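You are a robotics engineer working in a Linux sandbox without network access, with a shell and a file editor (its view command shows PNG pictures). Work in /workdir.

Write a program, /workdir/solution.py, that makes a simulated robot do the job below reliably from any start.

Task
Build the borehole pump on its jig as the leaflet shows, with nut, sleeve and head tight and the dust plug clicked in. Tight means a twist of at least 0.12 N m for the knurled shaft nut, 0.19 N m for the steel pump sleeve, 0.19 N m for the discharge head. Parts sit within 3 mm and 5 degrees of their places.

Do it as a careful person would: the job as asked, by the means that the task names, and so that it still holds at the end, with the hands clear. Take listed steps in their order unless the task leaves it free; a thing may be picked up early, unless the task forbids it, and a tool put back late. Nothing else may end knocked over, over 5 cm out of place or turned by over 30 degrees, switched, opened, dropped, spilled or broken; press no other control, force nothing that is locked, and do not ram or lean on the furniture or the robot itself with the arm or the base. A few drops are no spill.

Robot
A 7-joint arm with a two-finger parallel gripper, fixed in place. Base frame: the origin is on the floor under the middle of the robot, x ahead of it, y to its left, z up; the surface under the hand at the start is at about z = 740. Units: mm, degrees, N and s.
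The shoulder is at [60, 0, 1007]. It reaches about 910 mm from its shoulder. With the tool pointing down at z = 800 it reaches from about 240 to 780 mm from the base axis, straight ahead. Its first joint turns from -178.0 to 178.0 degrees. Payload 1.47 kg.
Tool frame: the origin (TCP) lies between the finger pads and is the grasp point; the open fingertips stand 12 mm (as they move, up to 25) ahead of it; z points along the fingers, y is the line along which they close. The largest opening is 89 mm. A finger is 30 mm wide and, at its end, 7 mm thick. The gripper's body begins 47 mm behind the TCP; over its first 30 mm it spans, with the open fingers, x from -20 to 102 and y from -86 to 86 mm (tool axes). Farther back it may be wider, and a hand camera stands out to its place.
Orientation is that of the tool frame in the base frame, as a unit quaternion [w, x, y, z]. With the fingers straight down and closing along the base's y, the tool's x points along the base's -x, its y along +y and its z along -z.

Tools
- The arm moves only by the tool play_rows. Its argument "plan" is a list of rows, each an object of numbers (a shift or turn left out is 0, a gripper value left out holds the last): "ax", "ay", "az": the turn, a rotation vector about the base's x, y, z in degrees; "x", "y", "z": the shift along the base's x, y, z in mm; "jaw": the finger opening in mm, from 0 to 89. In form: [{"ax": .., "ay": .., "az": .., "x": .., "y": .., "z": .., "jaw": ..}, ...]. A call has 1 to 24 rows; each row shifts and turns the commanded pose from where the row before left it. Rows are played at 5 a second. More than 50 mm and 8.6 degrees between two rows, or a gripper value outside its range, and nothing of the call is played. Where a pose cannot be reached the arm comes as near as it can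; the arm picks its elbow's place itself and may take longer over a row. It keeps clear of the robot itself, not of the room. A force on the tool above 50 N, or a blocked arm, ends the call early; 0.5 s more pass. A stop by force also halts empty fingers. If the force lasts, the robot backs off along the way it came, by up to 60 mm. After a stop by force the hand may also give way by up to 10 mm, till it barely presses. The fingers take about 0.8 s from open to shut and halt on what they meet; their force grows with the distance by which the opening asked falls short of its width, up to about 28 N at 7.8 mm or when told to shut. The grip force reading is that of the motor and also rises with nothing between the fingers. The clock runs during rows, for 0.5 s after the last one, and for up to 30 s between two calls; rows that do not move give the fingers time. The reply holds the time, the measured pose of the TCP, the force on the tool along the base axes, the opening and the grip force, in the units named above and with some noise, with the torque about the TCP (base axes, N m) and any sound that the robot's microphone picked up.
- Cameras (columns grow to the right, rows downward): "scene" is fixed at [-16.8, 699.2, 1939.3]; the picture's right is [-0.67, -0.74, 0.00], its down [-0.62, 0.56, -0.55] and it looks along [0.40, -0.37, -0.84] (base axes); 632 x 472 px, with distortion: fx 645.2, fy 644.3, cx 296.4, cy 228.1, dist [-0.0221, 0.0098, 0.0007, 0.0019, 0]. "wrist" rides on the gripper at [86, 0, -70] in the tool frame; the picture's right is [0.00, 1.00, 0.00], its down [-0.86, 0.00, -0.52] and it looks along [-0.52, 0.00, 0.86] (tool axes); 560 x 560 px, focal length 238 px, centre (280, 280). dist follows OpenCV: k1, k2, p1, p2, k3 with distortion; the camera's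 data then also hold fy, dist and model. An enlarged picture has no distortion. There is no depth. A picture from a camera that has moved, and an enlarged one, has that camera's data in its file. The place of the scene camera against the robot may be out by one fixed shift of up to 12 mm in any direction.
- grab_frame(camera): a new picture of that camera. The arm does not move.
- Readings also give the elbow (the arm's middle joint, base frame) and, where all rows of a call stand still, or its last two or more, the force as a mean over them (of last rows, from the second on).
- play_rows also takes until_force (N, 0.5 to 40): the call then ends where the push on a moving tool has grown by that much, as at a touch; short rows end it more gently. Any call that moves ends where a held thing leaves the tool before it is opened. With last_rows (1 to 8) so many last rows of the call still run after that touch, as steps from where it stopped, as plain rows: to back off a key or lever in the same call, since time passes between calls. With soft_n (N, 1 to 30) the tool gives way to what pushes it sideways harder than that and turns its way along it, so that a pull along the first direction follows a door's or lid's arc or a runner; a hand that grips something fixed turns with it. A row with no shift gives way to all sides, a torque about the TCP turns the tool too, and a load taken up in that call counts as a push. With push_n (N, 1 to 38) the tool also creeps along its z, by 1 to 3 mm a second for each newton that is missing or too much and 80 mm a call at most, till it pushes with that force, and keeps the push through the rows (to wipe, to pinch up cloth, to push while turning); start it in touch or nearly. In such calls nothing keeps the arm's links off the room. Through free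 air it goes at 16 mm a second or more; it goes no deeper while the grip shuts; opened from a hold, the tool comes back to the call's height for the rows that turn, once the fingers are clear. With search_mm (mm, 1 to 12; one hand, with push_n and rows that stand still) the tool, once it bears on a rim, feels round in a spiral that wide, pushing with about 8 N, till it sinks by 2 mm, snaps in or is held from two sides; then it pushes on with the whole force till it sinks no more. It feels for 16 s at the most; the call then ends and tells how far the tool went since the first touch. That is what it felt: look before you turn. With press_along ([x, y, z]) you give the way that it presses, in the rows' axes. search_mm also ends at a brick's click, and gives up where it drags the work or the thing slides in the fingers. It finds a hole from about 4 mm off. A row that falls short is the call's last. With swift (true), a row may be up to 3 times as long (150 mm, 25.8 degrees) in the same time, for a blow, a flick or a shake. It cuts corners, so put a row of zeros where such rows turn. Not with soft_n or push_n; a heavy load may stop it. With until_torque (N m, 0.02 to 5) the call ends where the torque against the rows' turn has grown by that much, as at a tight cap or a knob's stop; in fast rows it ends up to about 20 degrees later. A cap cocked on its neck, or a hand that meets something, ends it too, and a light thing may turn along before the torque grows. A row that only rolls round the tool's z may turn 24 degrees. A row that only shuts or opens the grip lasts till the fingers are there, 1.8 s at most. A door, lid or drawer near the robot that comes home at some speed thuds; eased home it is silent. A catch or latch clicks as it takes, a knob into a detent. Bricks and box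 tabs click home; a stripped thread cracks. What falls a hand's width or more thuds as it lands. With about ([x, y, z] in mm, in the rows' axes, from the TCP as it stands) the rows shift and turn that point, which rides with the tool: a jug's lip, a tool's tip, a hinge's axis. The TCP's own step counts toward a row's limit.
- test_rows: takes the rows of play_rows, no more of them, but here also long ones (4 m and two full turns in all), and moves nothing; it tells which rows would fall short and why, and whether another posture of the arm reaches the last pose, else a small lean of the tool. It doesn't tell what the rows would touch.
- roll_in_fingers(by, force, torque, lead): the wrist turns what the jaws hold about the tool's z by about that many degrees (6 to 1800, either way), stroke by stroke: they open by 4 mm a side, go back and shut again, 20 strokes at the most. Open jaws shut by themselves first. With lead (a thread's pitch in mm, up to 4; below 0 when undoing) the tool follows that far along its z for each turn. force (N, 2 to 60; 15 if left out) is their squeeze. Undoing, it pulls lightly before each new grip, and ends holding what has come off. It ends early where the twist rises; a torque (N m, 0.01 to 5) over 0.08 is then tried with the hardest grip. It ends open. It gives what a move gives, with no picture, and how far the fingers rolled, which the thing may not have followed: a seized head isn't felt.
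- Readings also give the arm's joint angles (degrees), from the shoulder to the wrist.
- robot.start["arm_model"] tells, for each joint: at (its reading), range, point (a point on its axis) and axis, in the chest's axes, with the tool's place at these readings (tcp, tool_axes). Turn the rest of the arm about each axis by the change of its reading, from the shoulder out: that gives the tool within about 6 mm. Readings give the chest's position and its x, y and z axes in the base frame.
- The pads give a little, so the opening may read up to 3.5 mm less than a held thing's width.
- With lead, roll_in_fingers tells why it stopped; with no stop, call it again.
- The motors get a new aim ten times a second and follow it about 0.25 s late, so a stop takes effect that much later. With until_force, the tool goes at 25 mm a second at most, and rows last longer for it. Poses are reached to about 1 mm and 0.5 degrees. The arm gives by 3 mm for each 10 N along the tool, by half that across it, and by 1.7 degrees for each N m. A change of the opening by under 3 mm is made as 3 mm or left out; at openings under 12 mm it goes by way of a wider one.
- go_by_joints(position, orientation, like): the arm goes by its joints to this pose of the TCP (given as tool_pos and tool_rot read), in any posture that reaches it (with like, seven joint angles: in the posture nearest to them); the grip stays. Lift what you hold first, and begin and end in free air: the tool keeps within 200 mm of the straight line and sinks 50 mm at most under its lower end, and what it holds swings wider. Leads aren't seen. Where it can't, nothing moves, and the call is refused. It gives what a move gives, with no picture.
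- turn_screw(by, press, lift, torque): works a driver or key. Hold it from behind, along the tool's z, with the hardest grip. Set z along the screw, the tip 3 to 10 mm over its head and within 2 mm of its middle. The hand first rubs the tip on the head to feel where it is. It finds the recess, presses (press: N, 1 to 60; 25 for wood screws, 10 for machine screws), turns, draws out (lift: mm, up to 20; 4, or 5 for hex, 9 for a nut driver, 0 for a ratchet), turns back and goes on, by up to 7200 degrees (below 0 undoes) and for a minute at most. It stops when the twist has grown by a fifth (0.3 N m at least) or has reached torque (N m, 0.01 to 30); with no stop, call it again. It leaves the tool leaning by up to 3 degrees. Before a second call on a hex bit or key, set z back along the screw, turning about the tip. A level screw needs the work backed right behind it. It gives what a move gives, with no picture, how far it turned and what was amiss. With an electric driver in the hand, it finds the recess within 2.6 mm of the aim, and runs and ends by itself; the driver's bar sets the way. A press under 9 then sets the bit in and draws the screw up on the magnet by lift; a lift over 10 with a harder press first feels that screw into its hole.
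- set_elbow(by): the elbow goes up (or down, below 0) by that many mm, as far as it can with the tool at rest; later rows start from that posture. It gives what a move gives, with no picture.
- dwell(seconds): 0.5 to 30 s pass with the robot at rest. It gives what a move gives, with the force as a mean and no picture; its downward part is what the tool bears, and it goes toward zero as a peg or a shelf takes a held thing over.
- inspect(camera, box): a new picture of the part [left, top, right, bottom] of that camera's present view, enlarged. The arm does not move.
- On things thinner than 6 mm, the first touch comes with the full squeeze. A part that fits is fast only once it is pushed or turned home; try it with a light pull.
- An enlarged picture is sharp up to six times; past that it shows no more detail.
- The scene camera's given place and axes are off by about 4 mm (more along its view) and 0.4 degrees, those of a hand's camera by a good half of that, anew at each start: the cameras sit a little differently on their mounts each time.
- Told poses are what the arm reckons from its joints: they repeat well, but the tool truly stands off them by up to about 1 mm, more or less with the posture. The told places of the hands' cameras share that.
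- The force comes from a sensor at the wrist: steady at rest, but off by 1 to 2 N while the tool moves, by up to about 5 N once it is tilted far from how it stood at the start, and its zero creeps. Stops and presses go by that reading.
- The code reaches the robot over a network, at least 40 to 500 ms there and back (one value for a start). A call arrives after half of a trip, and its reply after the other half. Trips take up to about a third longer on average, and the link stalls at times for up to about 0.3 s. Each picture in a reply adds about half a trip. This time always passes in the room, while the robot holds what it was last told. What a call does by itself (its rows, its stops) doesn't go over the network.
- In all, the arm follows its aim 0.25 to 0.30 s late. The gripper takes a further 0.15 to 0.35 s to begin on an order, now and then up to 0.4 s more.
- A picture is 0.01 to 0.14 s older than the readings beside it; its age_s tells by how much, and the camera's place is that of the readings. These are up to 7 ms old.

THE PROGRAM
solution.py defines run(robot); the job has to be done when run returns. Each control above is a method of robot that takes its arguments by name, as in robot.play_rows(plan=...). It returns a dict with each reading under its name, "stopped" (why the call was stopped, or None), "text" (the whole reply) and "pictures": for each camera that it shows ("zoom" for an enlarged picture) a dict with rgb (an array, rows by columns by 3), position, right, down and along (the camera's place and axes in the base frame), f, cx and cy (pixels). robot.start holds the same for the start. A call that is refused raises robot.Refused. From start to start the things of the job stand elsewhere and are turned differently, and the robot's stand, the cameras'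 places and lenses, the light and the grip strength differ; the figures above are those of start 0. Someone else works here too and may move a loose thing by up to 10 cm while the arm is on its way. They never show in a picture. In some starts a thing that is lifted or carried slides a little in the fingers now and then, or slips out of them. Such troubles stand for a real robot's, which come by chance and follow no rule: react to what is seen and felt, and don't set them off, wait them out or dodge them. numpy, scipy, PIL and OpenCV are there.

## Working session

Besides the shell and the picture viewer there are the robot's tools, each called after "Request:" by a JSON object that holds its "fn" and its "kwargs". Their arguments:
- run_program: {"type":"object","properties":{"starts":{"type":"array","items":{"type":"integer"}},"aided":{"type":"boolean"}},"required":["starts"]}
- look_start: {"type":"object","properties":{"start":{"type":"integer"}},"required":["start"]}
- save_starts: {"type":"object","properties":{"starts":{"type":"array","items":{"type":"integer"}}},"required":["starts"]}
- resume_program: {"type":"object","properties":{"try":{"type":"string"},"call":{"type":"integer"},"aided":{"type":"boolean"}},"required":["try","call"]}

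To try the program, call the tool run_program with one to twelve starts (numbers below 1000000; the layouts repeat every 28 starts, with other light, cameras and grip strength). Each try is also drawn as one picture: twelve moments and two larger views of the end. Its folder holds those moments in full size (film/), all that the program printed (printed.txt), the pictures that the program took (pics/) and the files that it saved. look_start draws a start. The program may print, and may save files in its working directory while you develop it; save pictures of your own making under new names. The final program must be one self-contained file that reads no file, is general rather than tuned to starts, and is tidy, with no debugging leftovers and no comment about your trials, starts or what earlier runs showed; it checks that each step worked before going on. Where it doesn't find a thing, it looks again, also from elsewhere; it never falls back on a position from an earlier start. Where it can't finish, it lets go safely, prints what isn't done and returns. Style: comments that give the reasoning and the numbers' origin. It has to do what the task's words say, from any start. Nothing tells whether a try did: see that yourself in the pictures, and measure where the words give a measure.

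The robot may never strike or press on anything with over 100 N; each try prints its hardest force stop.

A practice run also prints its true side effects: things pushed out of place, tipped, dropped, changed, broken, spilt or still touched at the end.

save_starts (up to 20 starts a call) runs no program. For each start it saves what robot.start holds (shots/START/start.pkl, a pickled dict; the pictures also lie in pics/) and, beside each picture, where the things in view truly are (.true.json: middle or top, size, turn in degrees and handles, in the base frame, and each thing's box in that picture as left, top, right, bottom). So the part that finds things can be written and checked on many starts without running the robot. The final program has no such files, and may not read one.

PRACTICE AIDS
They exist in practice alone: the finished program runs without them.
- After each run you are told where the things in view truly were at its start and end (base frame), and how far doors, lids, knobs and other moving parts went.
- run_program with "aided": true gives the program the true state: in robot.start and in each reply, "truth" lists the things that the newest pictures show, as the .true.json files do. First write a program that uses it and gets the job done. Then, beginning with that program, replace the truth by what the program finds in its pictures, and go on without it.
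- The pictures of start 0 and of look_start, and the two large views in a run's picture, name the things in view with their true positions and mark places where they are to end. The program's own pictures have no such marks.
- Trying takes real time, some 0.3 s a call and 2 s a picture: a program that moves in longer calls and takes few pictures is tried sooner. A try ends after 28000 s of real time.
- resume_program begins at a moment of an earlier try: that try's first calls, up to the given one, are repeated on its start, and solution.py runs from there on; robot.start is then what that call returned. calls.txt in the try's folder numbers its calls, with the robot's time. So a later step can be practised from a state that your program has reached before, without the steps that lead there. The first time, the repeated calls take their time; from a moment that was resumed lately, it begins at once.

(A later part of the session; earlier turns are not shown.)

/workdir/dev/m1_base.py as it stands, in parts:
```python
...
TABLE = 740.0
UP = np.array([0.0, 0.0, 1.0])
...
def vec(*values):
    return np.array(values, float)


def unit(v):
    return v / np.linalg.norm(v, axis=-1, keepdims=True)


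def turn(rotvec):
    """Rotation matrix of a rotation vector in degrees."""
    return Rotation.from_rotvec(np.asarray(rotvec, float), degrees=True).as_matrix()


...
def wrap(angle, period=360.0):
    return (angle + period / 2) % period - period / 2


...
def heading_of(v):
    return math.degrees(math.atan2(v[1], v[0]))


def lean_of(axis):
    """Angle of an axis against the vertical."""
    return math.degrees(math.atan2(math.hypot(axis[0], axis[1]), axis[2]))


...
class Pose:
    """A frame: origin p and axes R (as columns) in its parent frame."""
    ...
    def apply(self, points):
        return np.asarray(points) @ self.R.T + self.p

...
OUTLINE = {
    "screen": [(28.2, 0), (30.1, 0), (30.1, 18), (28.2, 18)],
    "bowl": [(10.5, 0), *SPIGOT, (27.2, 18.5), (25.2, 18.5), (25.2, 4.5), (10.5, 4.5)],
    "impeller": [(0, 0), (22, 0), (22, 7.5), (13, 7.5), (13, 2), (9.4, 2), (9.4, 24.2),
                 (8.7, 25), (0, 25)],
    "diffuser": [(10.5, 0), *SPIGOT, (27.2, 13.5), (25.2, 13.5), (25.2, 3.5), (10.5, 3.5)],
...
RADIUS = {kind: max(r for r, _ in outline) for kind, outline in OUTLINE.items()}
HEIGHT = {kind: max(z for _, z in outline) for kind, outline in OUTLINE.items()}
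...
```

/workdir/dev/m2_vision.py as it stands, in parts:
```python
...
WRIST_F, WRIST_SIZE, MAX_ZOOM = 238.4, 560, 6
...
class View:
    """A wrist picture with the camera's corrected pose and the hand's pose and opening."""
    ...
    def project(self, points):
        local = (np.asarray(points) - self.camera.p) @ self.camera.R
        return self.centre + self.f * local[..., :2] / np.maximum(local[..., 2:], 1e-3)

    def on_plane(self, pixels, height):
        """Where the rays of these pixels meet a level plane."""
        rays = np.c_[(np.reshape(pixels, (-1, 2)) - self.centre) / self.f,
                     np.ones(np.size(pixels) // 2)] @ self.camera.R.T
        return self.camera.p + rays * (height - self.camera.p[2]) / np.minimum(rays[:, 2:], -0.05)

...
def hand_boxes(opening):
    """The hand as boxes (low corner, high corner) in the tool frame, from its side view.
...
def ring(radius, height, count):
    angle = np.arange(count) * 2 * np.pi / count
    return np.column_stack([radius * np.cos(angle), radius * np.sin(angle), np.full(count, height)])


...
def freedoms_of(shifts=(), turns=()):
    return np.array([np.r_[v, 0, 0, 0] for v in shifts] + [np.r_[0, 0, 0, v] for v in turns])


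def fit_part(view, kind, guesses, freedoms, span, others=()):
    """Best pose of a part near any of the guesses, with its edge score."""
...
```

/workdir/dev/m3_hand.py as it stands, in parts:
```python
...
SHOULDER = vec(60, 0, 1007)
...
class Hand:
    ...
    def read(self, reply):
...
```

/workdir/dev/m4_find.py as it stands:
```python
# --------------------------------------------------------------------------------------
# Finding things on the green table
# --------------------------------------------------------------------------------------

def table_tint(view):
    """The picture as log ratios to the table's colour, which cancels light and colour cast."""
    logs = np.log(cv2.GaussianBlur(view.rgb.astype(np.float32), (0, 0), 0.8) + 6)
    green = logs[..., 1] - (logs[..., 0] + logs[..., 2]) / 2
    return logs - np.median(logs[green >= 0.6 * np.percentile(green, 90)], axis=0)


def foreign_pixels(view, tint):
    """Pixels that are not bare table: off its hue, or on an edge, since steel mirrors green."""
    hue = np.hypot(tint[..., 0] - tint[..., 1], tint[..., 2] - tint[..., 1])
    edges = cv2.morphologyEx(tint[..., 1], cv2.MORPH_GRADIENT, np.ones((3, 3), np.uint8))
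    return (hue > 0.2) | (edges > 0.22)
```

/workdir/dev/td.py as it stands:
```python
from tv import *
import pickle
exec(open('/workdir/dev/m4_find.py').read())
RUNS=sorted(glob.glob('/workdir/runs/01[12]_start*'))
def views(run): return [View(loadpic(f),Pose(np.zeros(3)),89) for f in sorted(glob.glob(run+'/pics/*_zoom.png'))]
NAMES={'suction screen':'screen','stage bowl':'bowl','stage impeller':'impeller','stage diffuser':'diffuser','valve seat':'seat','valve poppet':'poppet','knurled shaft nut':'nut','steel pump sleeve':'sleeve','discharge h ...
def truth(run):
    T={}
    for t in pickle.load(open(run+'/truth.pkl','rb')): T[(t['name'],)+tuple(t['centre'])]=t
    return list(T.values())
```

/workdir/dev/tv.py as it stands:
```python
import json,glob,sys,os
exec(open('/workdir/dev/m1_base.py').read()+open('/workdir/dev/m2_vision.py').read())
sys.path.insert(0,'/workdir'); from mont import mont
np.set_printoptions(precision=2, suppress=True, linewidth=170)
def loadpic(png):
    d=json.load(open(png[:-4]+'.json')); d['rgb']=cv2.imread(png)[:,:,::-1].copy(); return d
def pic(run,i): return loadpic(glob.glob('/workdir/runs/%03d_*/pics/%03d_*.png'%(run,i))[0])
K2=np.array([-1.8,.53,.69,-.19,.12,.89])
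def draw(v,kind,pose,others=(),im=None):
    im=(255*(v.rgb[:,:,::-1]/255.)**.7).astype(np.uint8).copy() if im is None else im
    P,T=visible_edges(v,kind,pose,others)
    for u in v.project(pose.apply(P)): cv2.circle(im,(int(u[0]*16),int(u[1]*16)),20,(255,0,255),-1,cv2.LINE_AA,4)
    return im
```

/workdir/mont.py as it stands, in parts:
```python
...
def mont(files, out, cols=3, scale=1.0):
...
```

View /tmp/a.png

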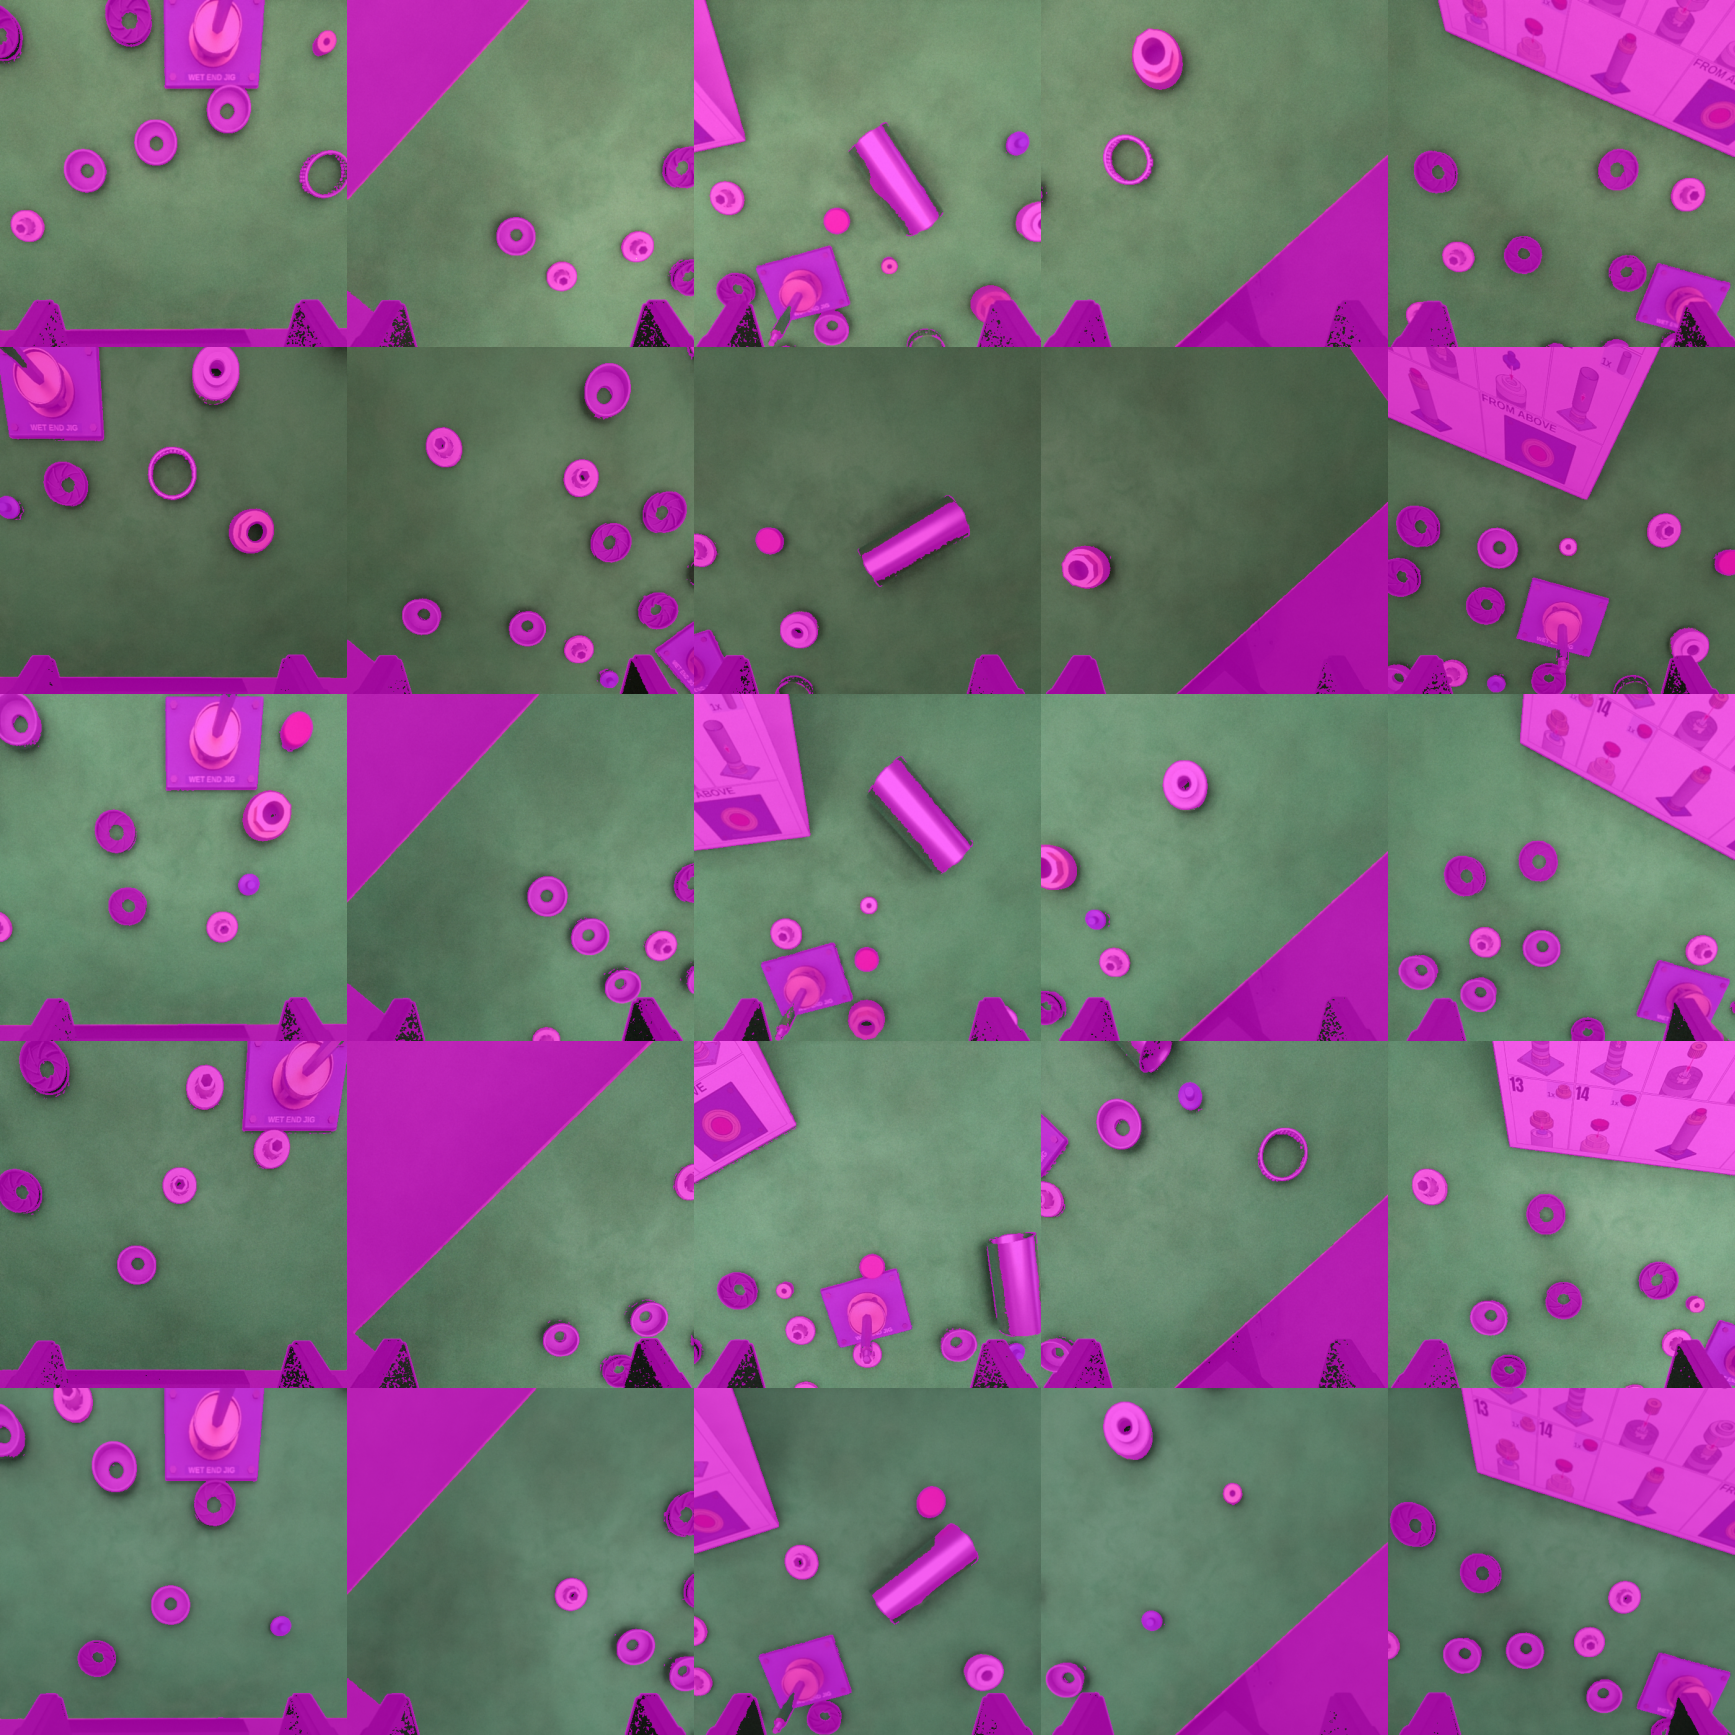

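```bash
cd /workdir/dev; cat > t5.py <<'E'
from td import *
import collections
F=collections.defaultdict(list)
for run in RUNS:
    T=truth(run)
    for v in views(run):
        t=table_tint(v); m=foreign_pixels(v,t)
        n,lab,st,_=cv2.connectedComponentsWithStats(cv2.dilate(m.astype(np.uint8),np.ones((3,3))))
        for i in range(1,n):
            x,y,w,h,a=st[i]
            if a<100 or min(x,y)<2 or max(x+w,y+h)>558: continue
            mm=(lab==i)&m; px=np.argwhere(mm)[:,::-1].astype(np.int32); hull=cv2.convexHull(px)[:,0]
            P=v.on_plane(hull,TABLE+12)[:,:2].astype(np.float32); (cx,cy),(A,B),ang=cv2.minAreaRect(P)
            fill=mm.sum()/cv2.contourArea(hull)
            ring_=cv2.dilate(mm.astype(np.uint8),np.ones((31,31)))>0; ring_&=~m
            c=np.median(t[mm],0)-np.median(t[ring_],0)
            near=[NAMES[k['name']] for k in T if np.hypot(k['centre'][0]-cx,k['centre'][1]-cy)<15]
            k=near[0] if near else 'sleeve' if max(A,B)>100 and min(A,B)<85 else 'jig' if max(A,B)>100 else 'plug' if c[0]-c[1]>.7 and max(A,B)<45 else 'head' if c[2]-c[1]<-.15 else '?'
            F[k].append((min(A,B),max(A,B),fill,c[1],c[0]-c[1],c[2]-c[1]))
for k,f in F.items():
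    f=np.array(f); print('%-9s'%k,len(f),f.min(0),np.median(f,0),f.max(0))
print(np.array(F['?']))
E
python3 t5.py
```

```text
nut       24 [22.75 24.07  1.02 -0.08  0.2  -0.36] [24.16 27.34  1.04  0.29  0.31 -0.22] [25.96 30.61  1.05  0.58  0.42  0.16]
bowl      85 [55.36 55.72  0.82 -0.07  0.23  0.13] [56.52 57.24  0.92  0.04  0.27  0.16] [58.55 66.69  0.94  0.14  0.31  0.18]
impeller  76 [44.31 44.44  0.98  0.24  0.25 -0.01] [45.86 46.82  1.01  0.37  0.33  0.01] [47.6  50.01  1.02  0.46  0.37  0.09]
diffuser  70 [52.89 53.08  0.87 -0.89  0.25  0.12] [54.54 58.93  0.91 -0.63  0.28  0.15] [58.79 64.35  0.94 -0.37  0.31  0.17]
sleeve    17 [  1.88 105.62   0.5   -0.49  -0.06  -0.04] [ 63.75 154.44   0.8    0.08   0.24   0.12] [ 67.46 171.09   0.98   0.26   0.28   0.17]
poppet    21 [28.34 28.81  0.92 -0.26 -0.2   0.48] [29.21 30.31  1.03 -0.18 -0.08  0.56] [30.43 36.13  1.05 -0.14 -0.04  0.61]
plug      15 [36.   36.81  0.99 -0.58  0.7   0.09] [37.22 39.16  1.02 -0.33  1.09  0.1 ] [37.92 43.16  1.03 -0.12  1.35  0.13]
seat      22 [55.4  57.46  0.96  0.35  0.22  0.09] [57.51 61.61  0.99  0.51  0.31  0.11] [60.13 64.88  1.02  0.57  0.34  0.15]
head      20 [59.88 60.55  0.87 -0.15  0.29 -0.54] [61.96 64.02  0.99  0.29  0.4  -0.39] [65.33 69.94  1.02  0.47  0.49 -0.18]
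screen    17 [59.98 64.16  0.22 -0.32  0.09  0.05] [64.11 66.44  0.42  0.1   0.19  0.11] [65.11 71.07  0.52  0.27  0.23  0.15]
jig       6 [112.97 121.5    0.64  -0.22   0.14   0.24] [136.08 190.41   0.76  -0.15   0.15   0.3 ] [160.11 200.39   0.93  -0.12   0.18   0.33]
?         10 [ 1.38 11.44  0.28 -0.51 -0.05 -0.04] [ 8.54 30.74  0.69 -0.07  0.04  0.02] [61.69 62.23  1.18  0.4   1.08  0.11]
[[12.52 12.86  0.41 -0.02  0.04  0.02]
 [ 1.68 34.78  1.18 -0.16 -0.02 -0.01]
 [ 3.46 35.79  0.78 -0.5   0.02  0.  ]
 [61.69 62.23  1.01  0.4   0.25 -0.04]
 [12.43 26.71  0.28 -0.02  0.05  0.03]
 [ 5.02 17.82  0.38 -0.51 -0.01  0.03]
 [ 7.24 14.45  0.6  -0.02  0.06  0.02]
 [ 9.84 11.44  0.37 -0.02  0.05  0.04]
 [ 1.38 37.46  0.78 -0.12 -0.05 -0.01]
 [36.61 45.17  0.98 -0.31  1.08  0.11]]
```

```bash
cd /workdir/dev; cat > m4_find.py <<'E'
# --------------------------------------------------------------------------------------
# Finding things on the green table
# --------------------------------------------------------------------------------------

# How each kind looks from above, as means and spreads of: its blob's width and length (mm),
# the share of the blob that is solid, and its brightness, redness and blueness as log
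# ratios to the table. Brass and steel spread widely because they mirror the lamp.
LOOKS = {
    "screen": ((63, 66, 0.4, 0.0, 0.18, 0.11), (3, 5, 0.12, 0.3, 0.08, 0.06)),
    "bowl": ((56, 59, 0.9, 0.04, 0.27, 0.16), (3, 5, 0.08, 0.12, 0.06, 0.05)),
    "impeller": ((46, 47, 1.0, 0.37, 0.32, 0.03), (3, 4, 0.08, 0.15, 0.07, 0.07)),
    "diffuser": ((55, 58, 0.9, -0.63, 0.28, 0.15), (3, 5, 0.08, 0.22, 0.06, 0.05)),
    "nut": ((24, 27, 1.0, 0.25, 0.31, -0.15), (2.5, 4, 0.1, 0.35, 0.12, 0.22)),
    "seat": ((57, 61, 1.0, 0.48, 0.3, 0.12), (3, 5, 0.08, 0.15, 0.07, 0.05)),
    "poppet": ((29, 31, 1.0, -0.18, -0.1, 0.55), (3, 4, 0.1, 0.15, 0.12, 0.12)),
    "sleeve": ((62, 152, 0.8, 0.05, 0.23, 0.12), (9, 12, 0.2, 0.3, 0.08, 0.06)),
    "head": ((62, 65, 0.97, 0.25, 0.37, -0.3), (3, 5, 0.1, 0.3, 0.12, 0.2)),
    "plug": ((37, 39, 1.0, -0.33, 1.0, 0.1), (3, 4, 0.08, 0.25, 0.3, 0.08)),
}
PLATE = vec(50, 60, 8)      # half length, half width and thickness of the jig's blue plate
GRID = 5.0                  # mm, cells of the table map
GRID_ORIGIN, GRID_SHAPE = vec(0, -1000), (260, 400)


@dataclass(eq=False)
class Thing:
    """Something loose on the table. An "unknown" one is only known by its blob's size."""
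    kind: str
    pose: Pose
    score: float = 0.0
    size: tuple = (0.0, 0.0)

    @property
    def middle(self):
        return self.pose.p + self.pose.axis * HEIGHT.get(self.kind, 0) / 2


def table_tint(view):
    """The picture as log ratios to the table's colour, which cancels light and colour cast."""
    logs = np.log(cv2.GaussianBlur(view.rgb.astype(np.float32), (0, 0), 0.8) + 6)
    green = logs[..., 1] - (logs[..., 0] + logs[..., 2]) / 2
    return logs - np.median(logs[green >= 0.6 * np.percentile(green, 90)], axis=0)


def foreign_pixels(tint):
    """Pixels that are not bare table: off its hue, or on an edge, since steel mirrors green.
    A grey thing is off by 0.3, and the table's own mottling stays under half the limits."""
    hue = np.hypot(tint[..., 0] - tint[..., 1], tint[..., 2] - tint[..., 1])
    edges = cv2.morphologyEx(tint[..., 1], cv2.MORPH_GRADIENT, np.ones((3, 3), np.uint8))
    return (hue > 0.2) | (edges > 0.22)


def grown(mask, pixels):
    return cv2.dilate(mask.astype(np.uint8), np.ones((2 * pixels + 1,) * 2, np.uint8)) > 0


def box_corners(low, high):
    return np.stack(np.meshgrid(*zip(low, high)), -1).reshape(-1, 3)


def silhouette(view, solids):
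    """The pixels that some convex solids, each given by its corners, cover."""
    mask = np.zeros(view.rgb.shape[:2], np.uint8)
    for corners in solids:
        pixels = np.clip(view.project(corners), -2e4, 2e4)
        cv2.fillConvexPoly(mask, cv2.convexHull(np.round(pixels).astype(np.int32)), 1)
    return mask > 0


def rectangle_round(view, mask, height):
    """Middle, width, length and heading of the smallest rectangle round a mask's pixels."""
    hull = cv2.convexHull(np.argwhere(mask)[:, ::-1].astype(np.int32))
    outline = view.on_plane(hull, height)[:, :2].astype(np.float32)
    middle, (a, b), heading = cv2.minAreaRect(outline)
    return vec(*middle, TABLE), min(a, b), max(a, b), heading + (90 if b > a else 0)


def lying(kind, middle, heading):
    """The pose of a part that lies on its side with its axis along `heading`."""
    axes = turn([0, 0, heading]) @ turn([0, 90, 0])
    return Pose(vec(*middle[:2], TABLE + RADIUS[kind]) - axes[:, 2] * HEIGHT[kind] / 2, axes)


def table_freedoms(pose):
    """How a part can move on the table: one that lies can also swivel."""
    swivel = [] if lean_of(pose.axis) < 10 else [3 * UP]
    return freedoms_of(shifts=[vec(3, 0, 0), vec(0, 3, 0)], turns=swivel)


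def identify(view, tint, foreign, blob):
    """The part that a blob shows, by its looks and then by its edges; None for a stain."""
    middle, width, length, heading = rectangle_round(view, blob, TABLE + 12)
    colour = np.median(tint[blob], 0) - np.median(tint[grown(blob, 15) & ~foreign], 0)
    hull = cv2.convexHull(np.argwhere(blob).astype(np.int32))
    looks = vec(width, length, blob.sum() / max(cv2.contourArea(hull), 1), colour[1],
                colour[0] - colour[1], colour[2] - colour[1])
    if width < 8 or math.hypot(*looks[4:]) < 0.1:
        return None
    best = Thing("unknown", Pose(middle, turn([0, 0, heading])), 0.0, (length, width))
    for kind, (mean, spread) in LOOKS.items():
        oddness = np.sum(((looks - mean) / spread) ** 2)
        if oddness < 16:
            lies = kind == "sleeve"
            height = RADIUS[kind] if lies else HEIGHT[kind] * 0.45
            middle = rectangle_round(view, blob, TABLE + height)[0]
            guess = lying(kind, middle, heading) if lies else Pose(middle)
            pose, score = fit_part(view, kind, [guess], table_freedoms(guess), 6)
            score += 0.3 - 0.02 * oddness
            if score > best.score:
                best = Thing(kind, pose, score)
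    return best


class Scene:
    """What is known of the table: the jig, the loose things, the leaflet and bare places."""

    def __init__(self):
        self.jig = None
        self.fitted = []        # (kind, pose) of the parts on the jig
        self.things = []
        self.bare = np.zeros(GRID_SHAPE, bool)
        self.paper = np.zeros(GRID_SHAPE, bool)
        cells = np.indices(GRID_SHAPE).transpose(1, 2, 0) * GRID + GRID_ORIGIN
        self.cells = np.dstack([cells, np.full(GRID_SHAPE, TABLE)])

    def pump_top(self):
        return max([TABLE + 43] + [pose.p[2] + HEIGHT[kind] for kind, pose in self.fitted])

    def jig_solids(self):
        """The plate, the pump and the shaft, each 1.5 mm oversize for the camera's error."""
        def column(radius, top):
            return np.r_[ring(radius, PLATE[2], 16), ring(radius, top, 16)]
        solids = (box_corners(-PLATE * (1, 1, 0) - 1.5, PLATE + 1.5),
                  column(32, self.pump_top() - TABLE), column(8.5, HEIGHT["jig"] + 2))
        return [self.jig.apply(corners) for corners in solids]

    def find_jig(self, view):
        """The jig's plate is a dark blue rectangle in a blob far smaller than the leaflet."""
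        tint = table_tint(view)
        count, labels = cv2.connectedComponents(foreign_pixels(tint).astype(np.uint8))
        blue = (tint[..., 2] - tint[..., 1] > 0.22) & (tint[..., 2] - tint[..., 0] > 0.06)
        blue = cv2.morphologyEx(blue.astype(np.uint8), cv2.MORPH_OPEN, np.ones((5, 5), np.uint8)) > 0
        for label in range(1, count):
            blob = labels == label
            if (blob & blue).sum() > max(2000, 0.25 * blob.sum()):
                middle, width, length, heading = rectangle_round(view, blob & blue, TABLE + PLATE[2])
                if max(abs(width - 2 * PLATE[0]), abs(length - 2 * PLATE[1])) < 10:
                    self.jig = Pose(middle, turn([0, 0, wrap(heading - 90, 180)]))

    def update(self, view):
        """Take in a picture from above: forget what is gone, add what is new."""
        tint = table_tint(view)
        foreign = foreign_pixels(tint)
        hand = silhouette(view, [view.tool.apply(box_corners(low - 2, high + 2))
                                 for low, high in hand_boxes(view.opening)[:7]])
        jig = silhouette(view, self.jig_solids() if self.jig else [])
        unseen = np.pad(hand[2:-2, 2:-2], 2, constant_values=True)
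        bare = ~foreign & ~unseen & ~jig
        self.bare |= self.mapped(view, bare)
        self.things = [thing for thing in self.things if not self.gone(view, bare, thing)]
        loose = foreign & ~hand & ~jig
        count, labels, stats, _ = cv2.connectedComponentsWithStats(grown(loose, 1).astype(np.uint8))
        for label in np.flatnonzero(stats[1:, cv2.CC_STAT_AREA] > 100) + 1:
            blob = (labels == label) & loose
            paper = blob & (tint[..., 1] > 0.15)
            if blob.sum() > 12000 and np.mean(tint[blob][:, 1] > 0.15) > 0.4 \
                    and rectangle_round(view, paper, TABLE)[1] > 90:
                self.paper |= self.mapped(view, paper)
            elif not (grown(blob, 2) & unseen).any():
                self.add(identify(view, tint, foreign, blob))

    def mapped(self, view, mask):
        """A picture's mask on the table map."""
        pixels = view.project(self.cells).astype(np.float32)
        return cv2.remap(mask.astype(np.uint8), pixels[..., 0], pixels[..., 1], cv2.INTER_NEAREST) > 0

    @staticmethod
    def gone(view, bare, thing):
        """Whether bare table shows where a good share of a thing's upper edge should be."""
        if thing.kind == "unknown":
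            points = thing.pose.apply(ring(thing.size[1] / 4, 10, 24))
        elif lean_of(thing.pose.axis) > 10:
            points = thing.pose.apply(np.outer(np.linspace(0.1, 0.9, 24) * HEIGHT[thing.kind], UP))
        else:
            points = thing.pose.apply(ring(*max(OUTLINE[thing.kind]), 24))
        pixels = np.clip(np.round(view.project(points)).astype(int), 0, WRIST_SIZE - 1)
        return np.mean(~grown(~bare, 3)[pixels[:, 1], pixels[:, 0]]) > 0.4

    def add(self, new):
        """Of two sightings at one place the later one counts, unless it is clearly poorer."""
        if new is None:
            return
        rivals = [old for old in self.things
                  if np.linalg.norm((old.middle - new.middle)[:2])
                  < 0.8 * max(RADIUS.get(old.kind, 20), RADIUS.get(new.kind, 20))]
        if all(new.score >= old.score - (0.1 if old.kind == new.kind else 0) for old in rivals):
            self.things = [old for old in self.things if old not in rivals] + [new]

    def leaflet_foot(self):
        """The two ends of the leaflet's front edge: the longest side of its footprint that
        faces the robot. Its picture covers more table than it stands on, so bare cells carve it."""
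        footprint = cv2.morphologyEx((self.paper & ~self.bare).astype(np.uint8), cv2.MORPH_OPEN,
                                     np.ones((2, 2), np.uint8)) > 0
        if footprint.sum() < 50:
            return None
        hull = cv2.convexHull(self.cells[footprint][:, :2].astype(np.float32))
        corners = cv2.approxPolyDP(hull, 1.5 * GRID, True)[:, 0].astype(float)
        ends = np.stack([corners, np.roll(corners, -1, axis=0)], 1)
        return max(ends, key=lambda e: np.dot(unit(e[0] - SHOULDER[:2]), (e[0] - e[1])[::-1] * (1, -1)))


E
cat > t6.py <<'E'
from tv import *
import pickle,time
exec(open('/workdir/dev/m3_hand.py').read())
from td import RUNS,NAMES,truth
exec(open('/workdir/dev/m4_find.py').read())
def views(run): return [View(loadpic(f),Pose(np.zeros(3)),89) for f in sorted(glob.glob(run+'/pics/*_zoom.png'))]
import collections
ims=[]
for run in RUNS:
    t0=time.time(); sc=Scene(); V=views(run)
    for v in V:
        if sc.jig is None: sc.find_jig(v)
    for v in V: sc.update(v)
    T=truth(run); err=[]
    for t in T:
        d=[np.linalg.norm(th.middle[:2]-t['centre'][:2]) for th in sc.things if th.kind==NAMES[t['name']]]
        err.append(min(d+[999]))
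    c=collections.Counter(th.kind for th in sc.things)
    foot=sc.leaflet_foot()
    print(run[-7:],sc.jig and (sc.jig.p,round(heading_of(sc.jig.R[:,0]),1)),len(sc.things),{k:n for k,n in c.items() if n!=(4 if k in('bowl','impeller','diffuser') else 1) or k=='unknown'},'err',np.sort(err)[-3:],'minscore %.2f'%min(th.score for th in sc.things if th.kind!='unknown'),foot.ravel(),round(time.time()-t0,1))
    im=np.zeros(GRID_SHAPE+(3,),np.uint8); im[sc.bare]=(0,120,0); im[sc.paper&~sc.bare]=255
    g=lambda p:tuple(((np.array(p[:2])-GRID_ORIGIN)/GRID).astype(int)[::-1].tolist())
    for th in sc.things: cv2.circle(im,g(th.middle),3,(0,0,255) if th.kind=='unknown' else (255,255,0),-1)
    cv2.line(im,g(foot[0]),g(foot[1]),(255,0,255),1); ims.append(im)
mont(ims,'/tmp/a.png',4,1)
E
python3 t6.py
```

```text
_start2 (array([593.55, -49.91, 740.  ]), -0.1) 19 {} err [3.17 3.2  3.38] minscore 0.59 [865. 380. 830. -25.] 1.0
start28 (array([591.42,  52.01, 740.  ]), 0.0) 16 {'impeller': 3, 'bowl': 3} err [  3.74 200.25 257.13] minscore 0.73 [825. 425. 840.  85.] 0.9
start29 (array([592.32,  49.06, 740.  ]), 0.1) 18 {'bowl': 3} err [  2.21   2.22 367.64] minscore 0.53 [850. 410. 890.   0.] 0.9
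start31 (array([590.65, 150.83, 740.  ]), 0.2) 19 {} err [2.7  2.91 2.92] minscore 0.65 [805. 445. 780. 175.] 1.0
start32 (array([589.86, -52.43, 740.  ]), 0.0) 18 {} err [3.55 3.66 3.8 ] minscore 0.79 [810. 320. 805. -95.] 1.1
start33 (array([592.54,  -4.26, 740.  ]), -0.2) 19 {} err [5.03 5.34 6.12] minscore 0.65 [880. 390. 855.   5.] 0.9
start34 (array([588.49, -49.86, 740.  ]), 0.3) 19 {} err [6.05 6.48 6.95] minscore 0.66 [ 875.  290.  805. -120.] 1.0
start35 (array([592.3 ,  49.73, 740.  ]), -0.3) 18 {} err [1.38 1.39 1.94] minscore 0.75 [800. 420. 765.  75.] 0.9
start36 (array([592.05,  49.01, 740.  ]), -0.0) 20 {'impeller': 3, 'sleeve': 3} err [  2.23   2.47 164.85] minscore 0.26 [805. 450. 845.  45.] 0.9
start37 (array([ 592.78, -150.52,  740.  ]), -0.3) 21 {'unknown': 3} err [3.6  3.69 4.1 ] minscore 0.73 [ 805.  280.  875. -125.] 1.0
start38 (array([ 591.96, -150.84,  740.  ]), -0.0) 19 {'sleeve': 2} err [  4.24   4.3  999.  ] minscore 0.26 [ 845.  280.  845. -135.] 1.1
start39 (array([593.85,  51.64, 740.  ]), 0.0) 20 {'unknown': 1} err [5.45 5.53 6.12] minscore 0.68 [835. 410. 835. -15.] 0.9
start40 (array([590.77, -48.7 , 740.  ]), 0.1) 18 {'diffuser': 3} err [  2.16   2.33 108.6 ] minscore 0.60 [820. 340. 820. -75.] 0.9
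start41 (array([592.15, -47.52, 740.  ]), -0.3) 19 {} err [3.68 3.75 3.98] minscore 0.75 [845. 430. 800.  10.] 0.9
```

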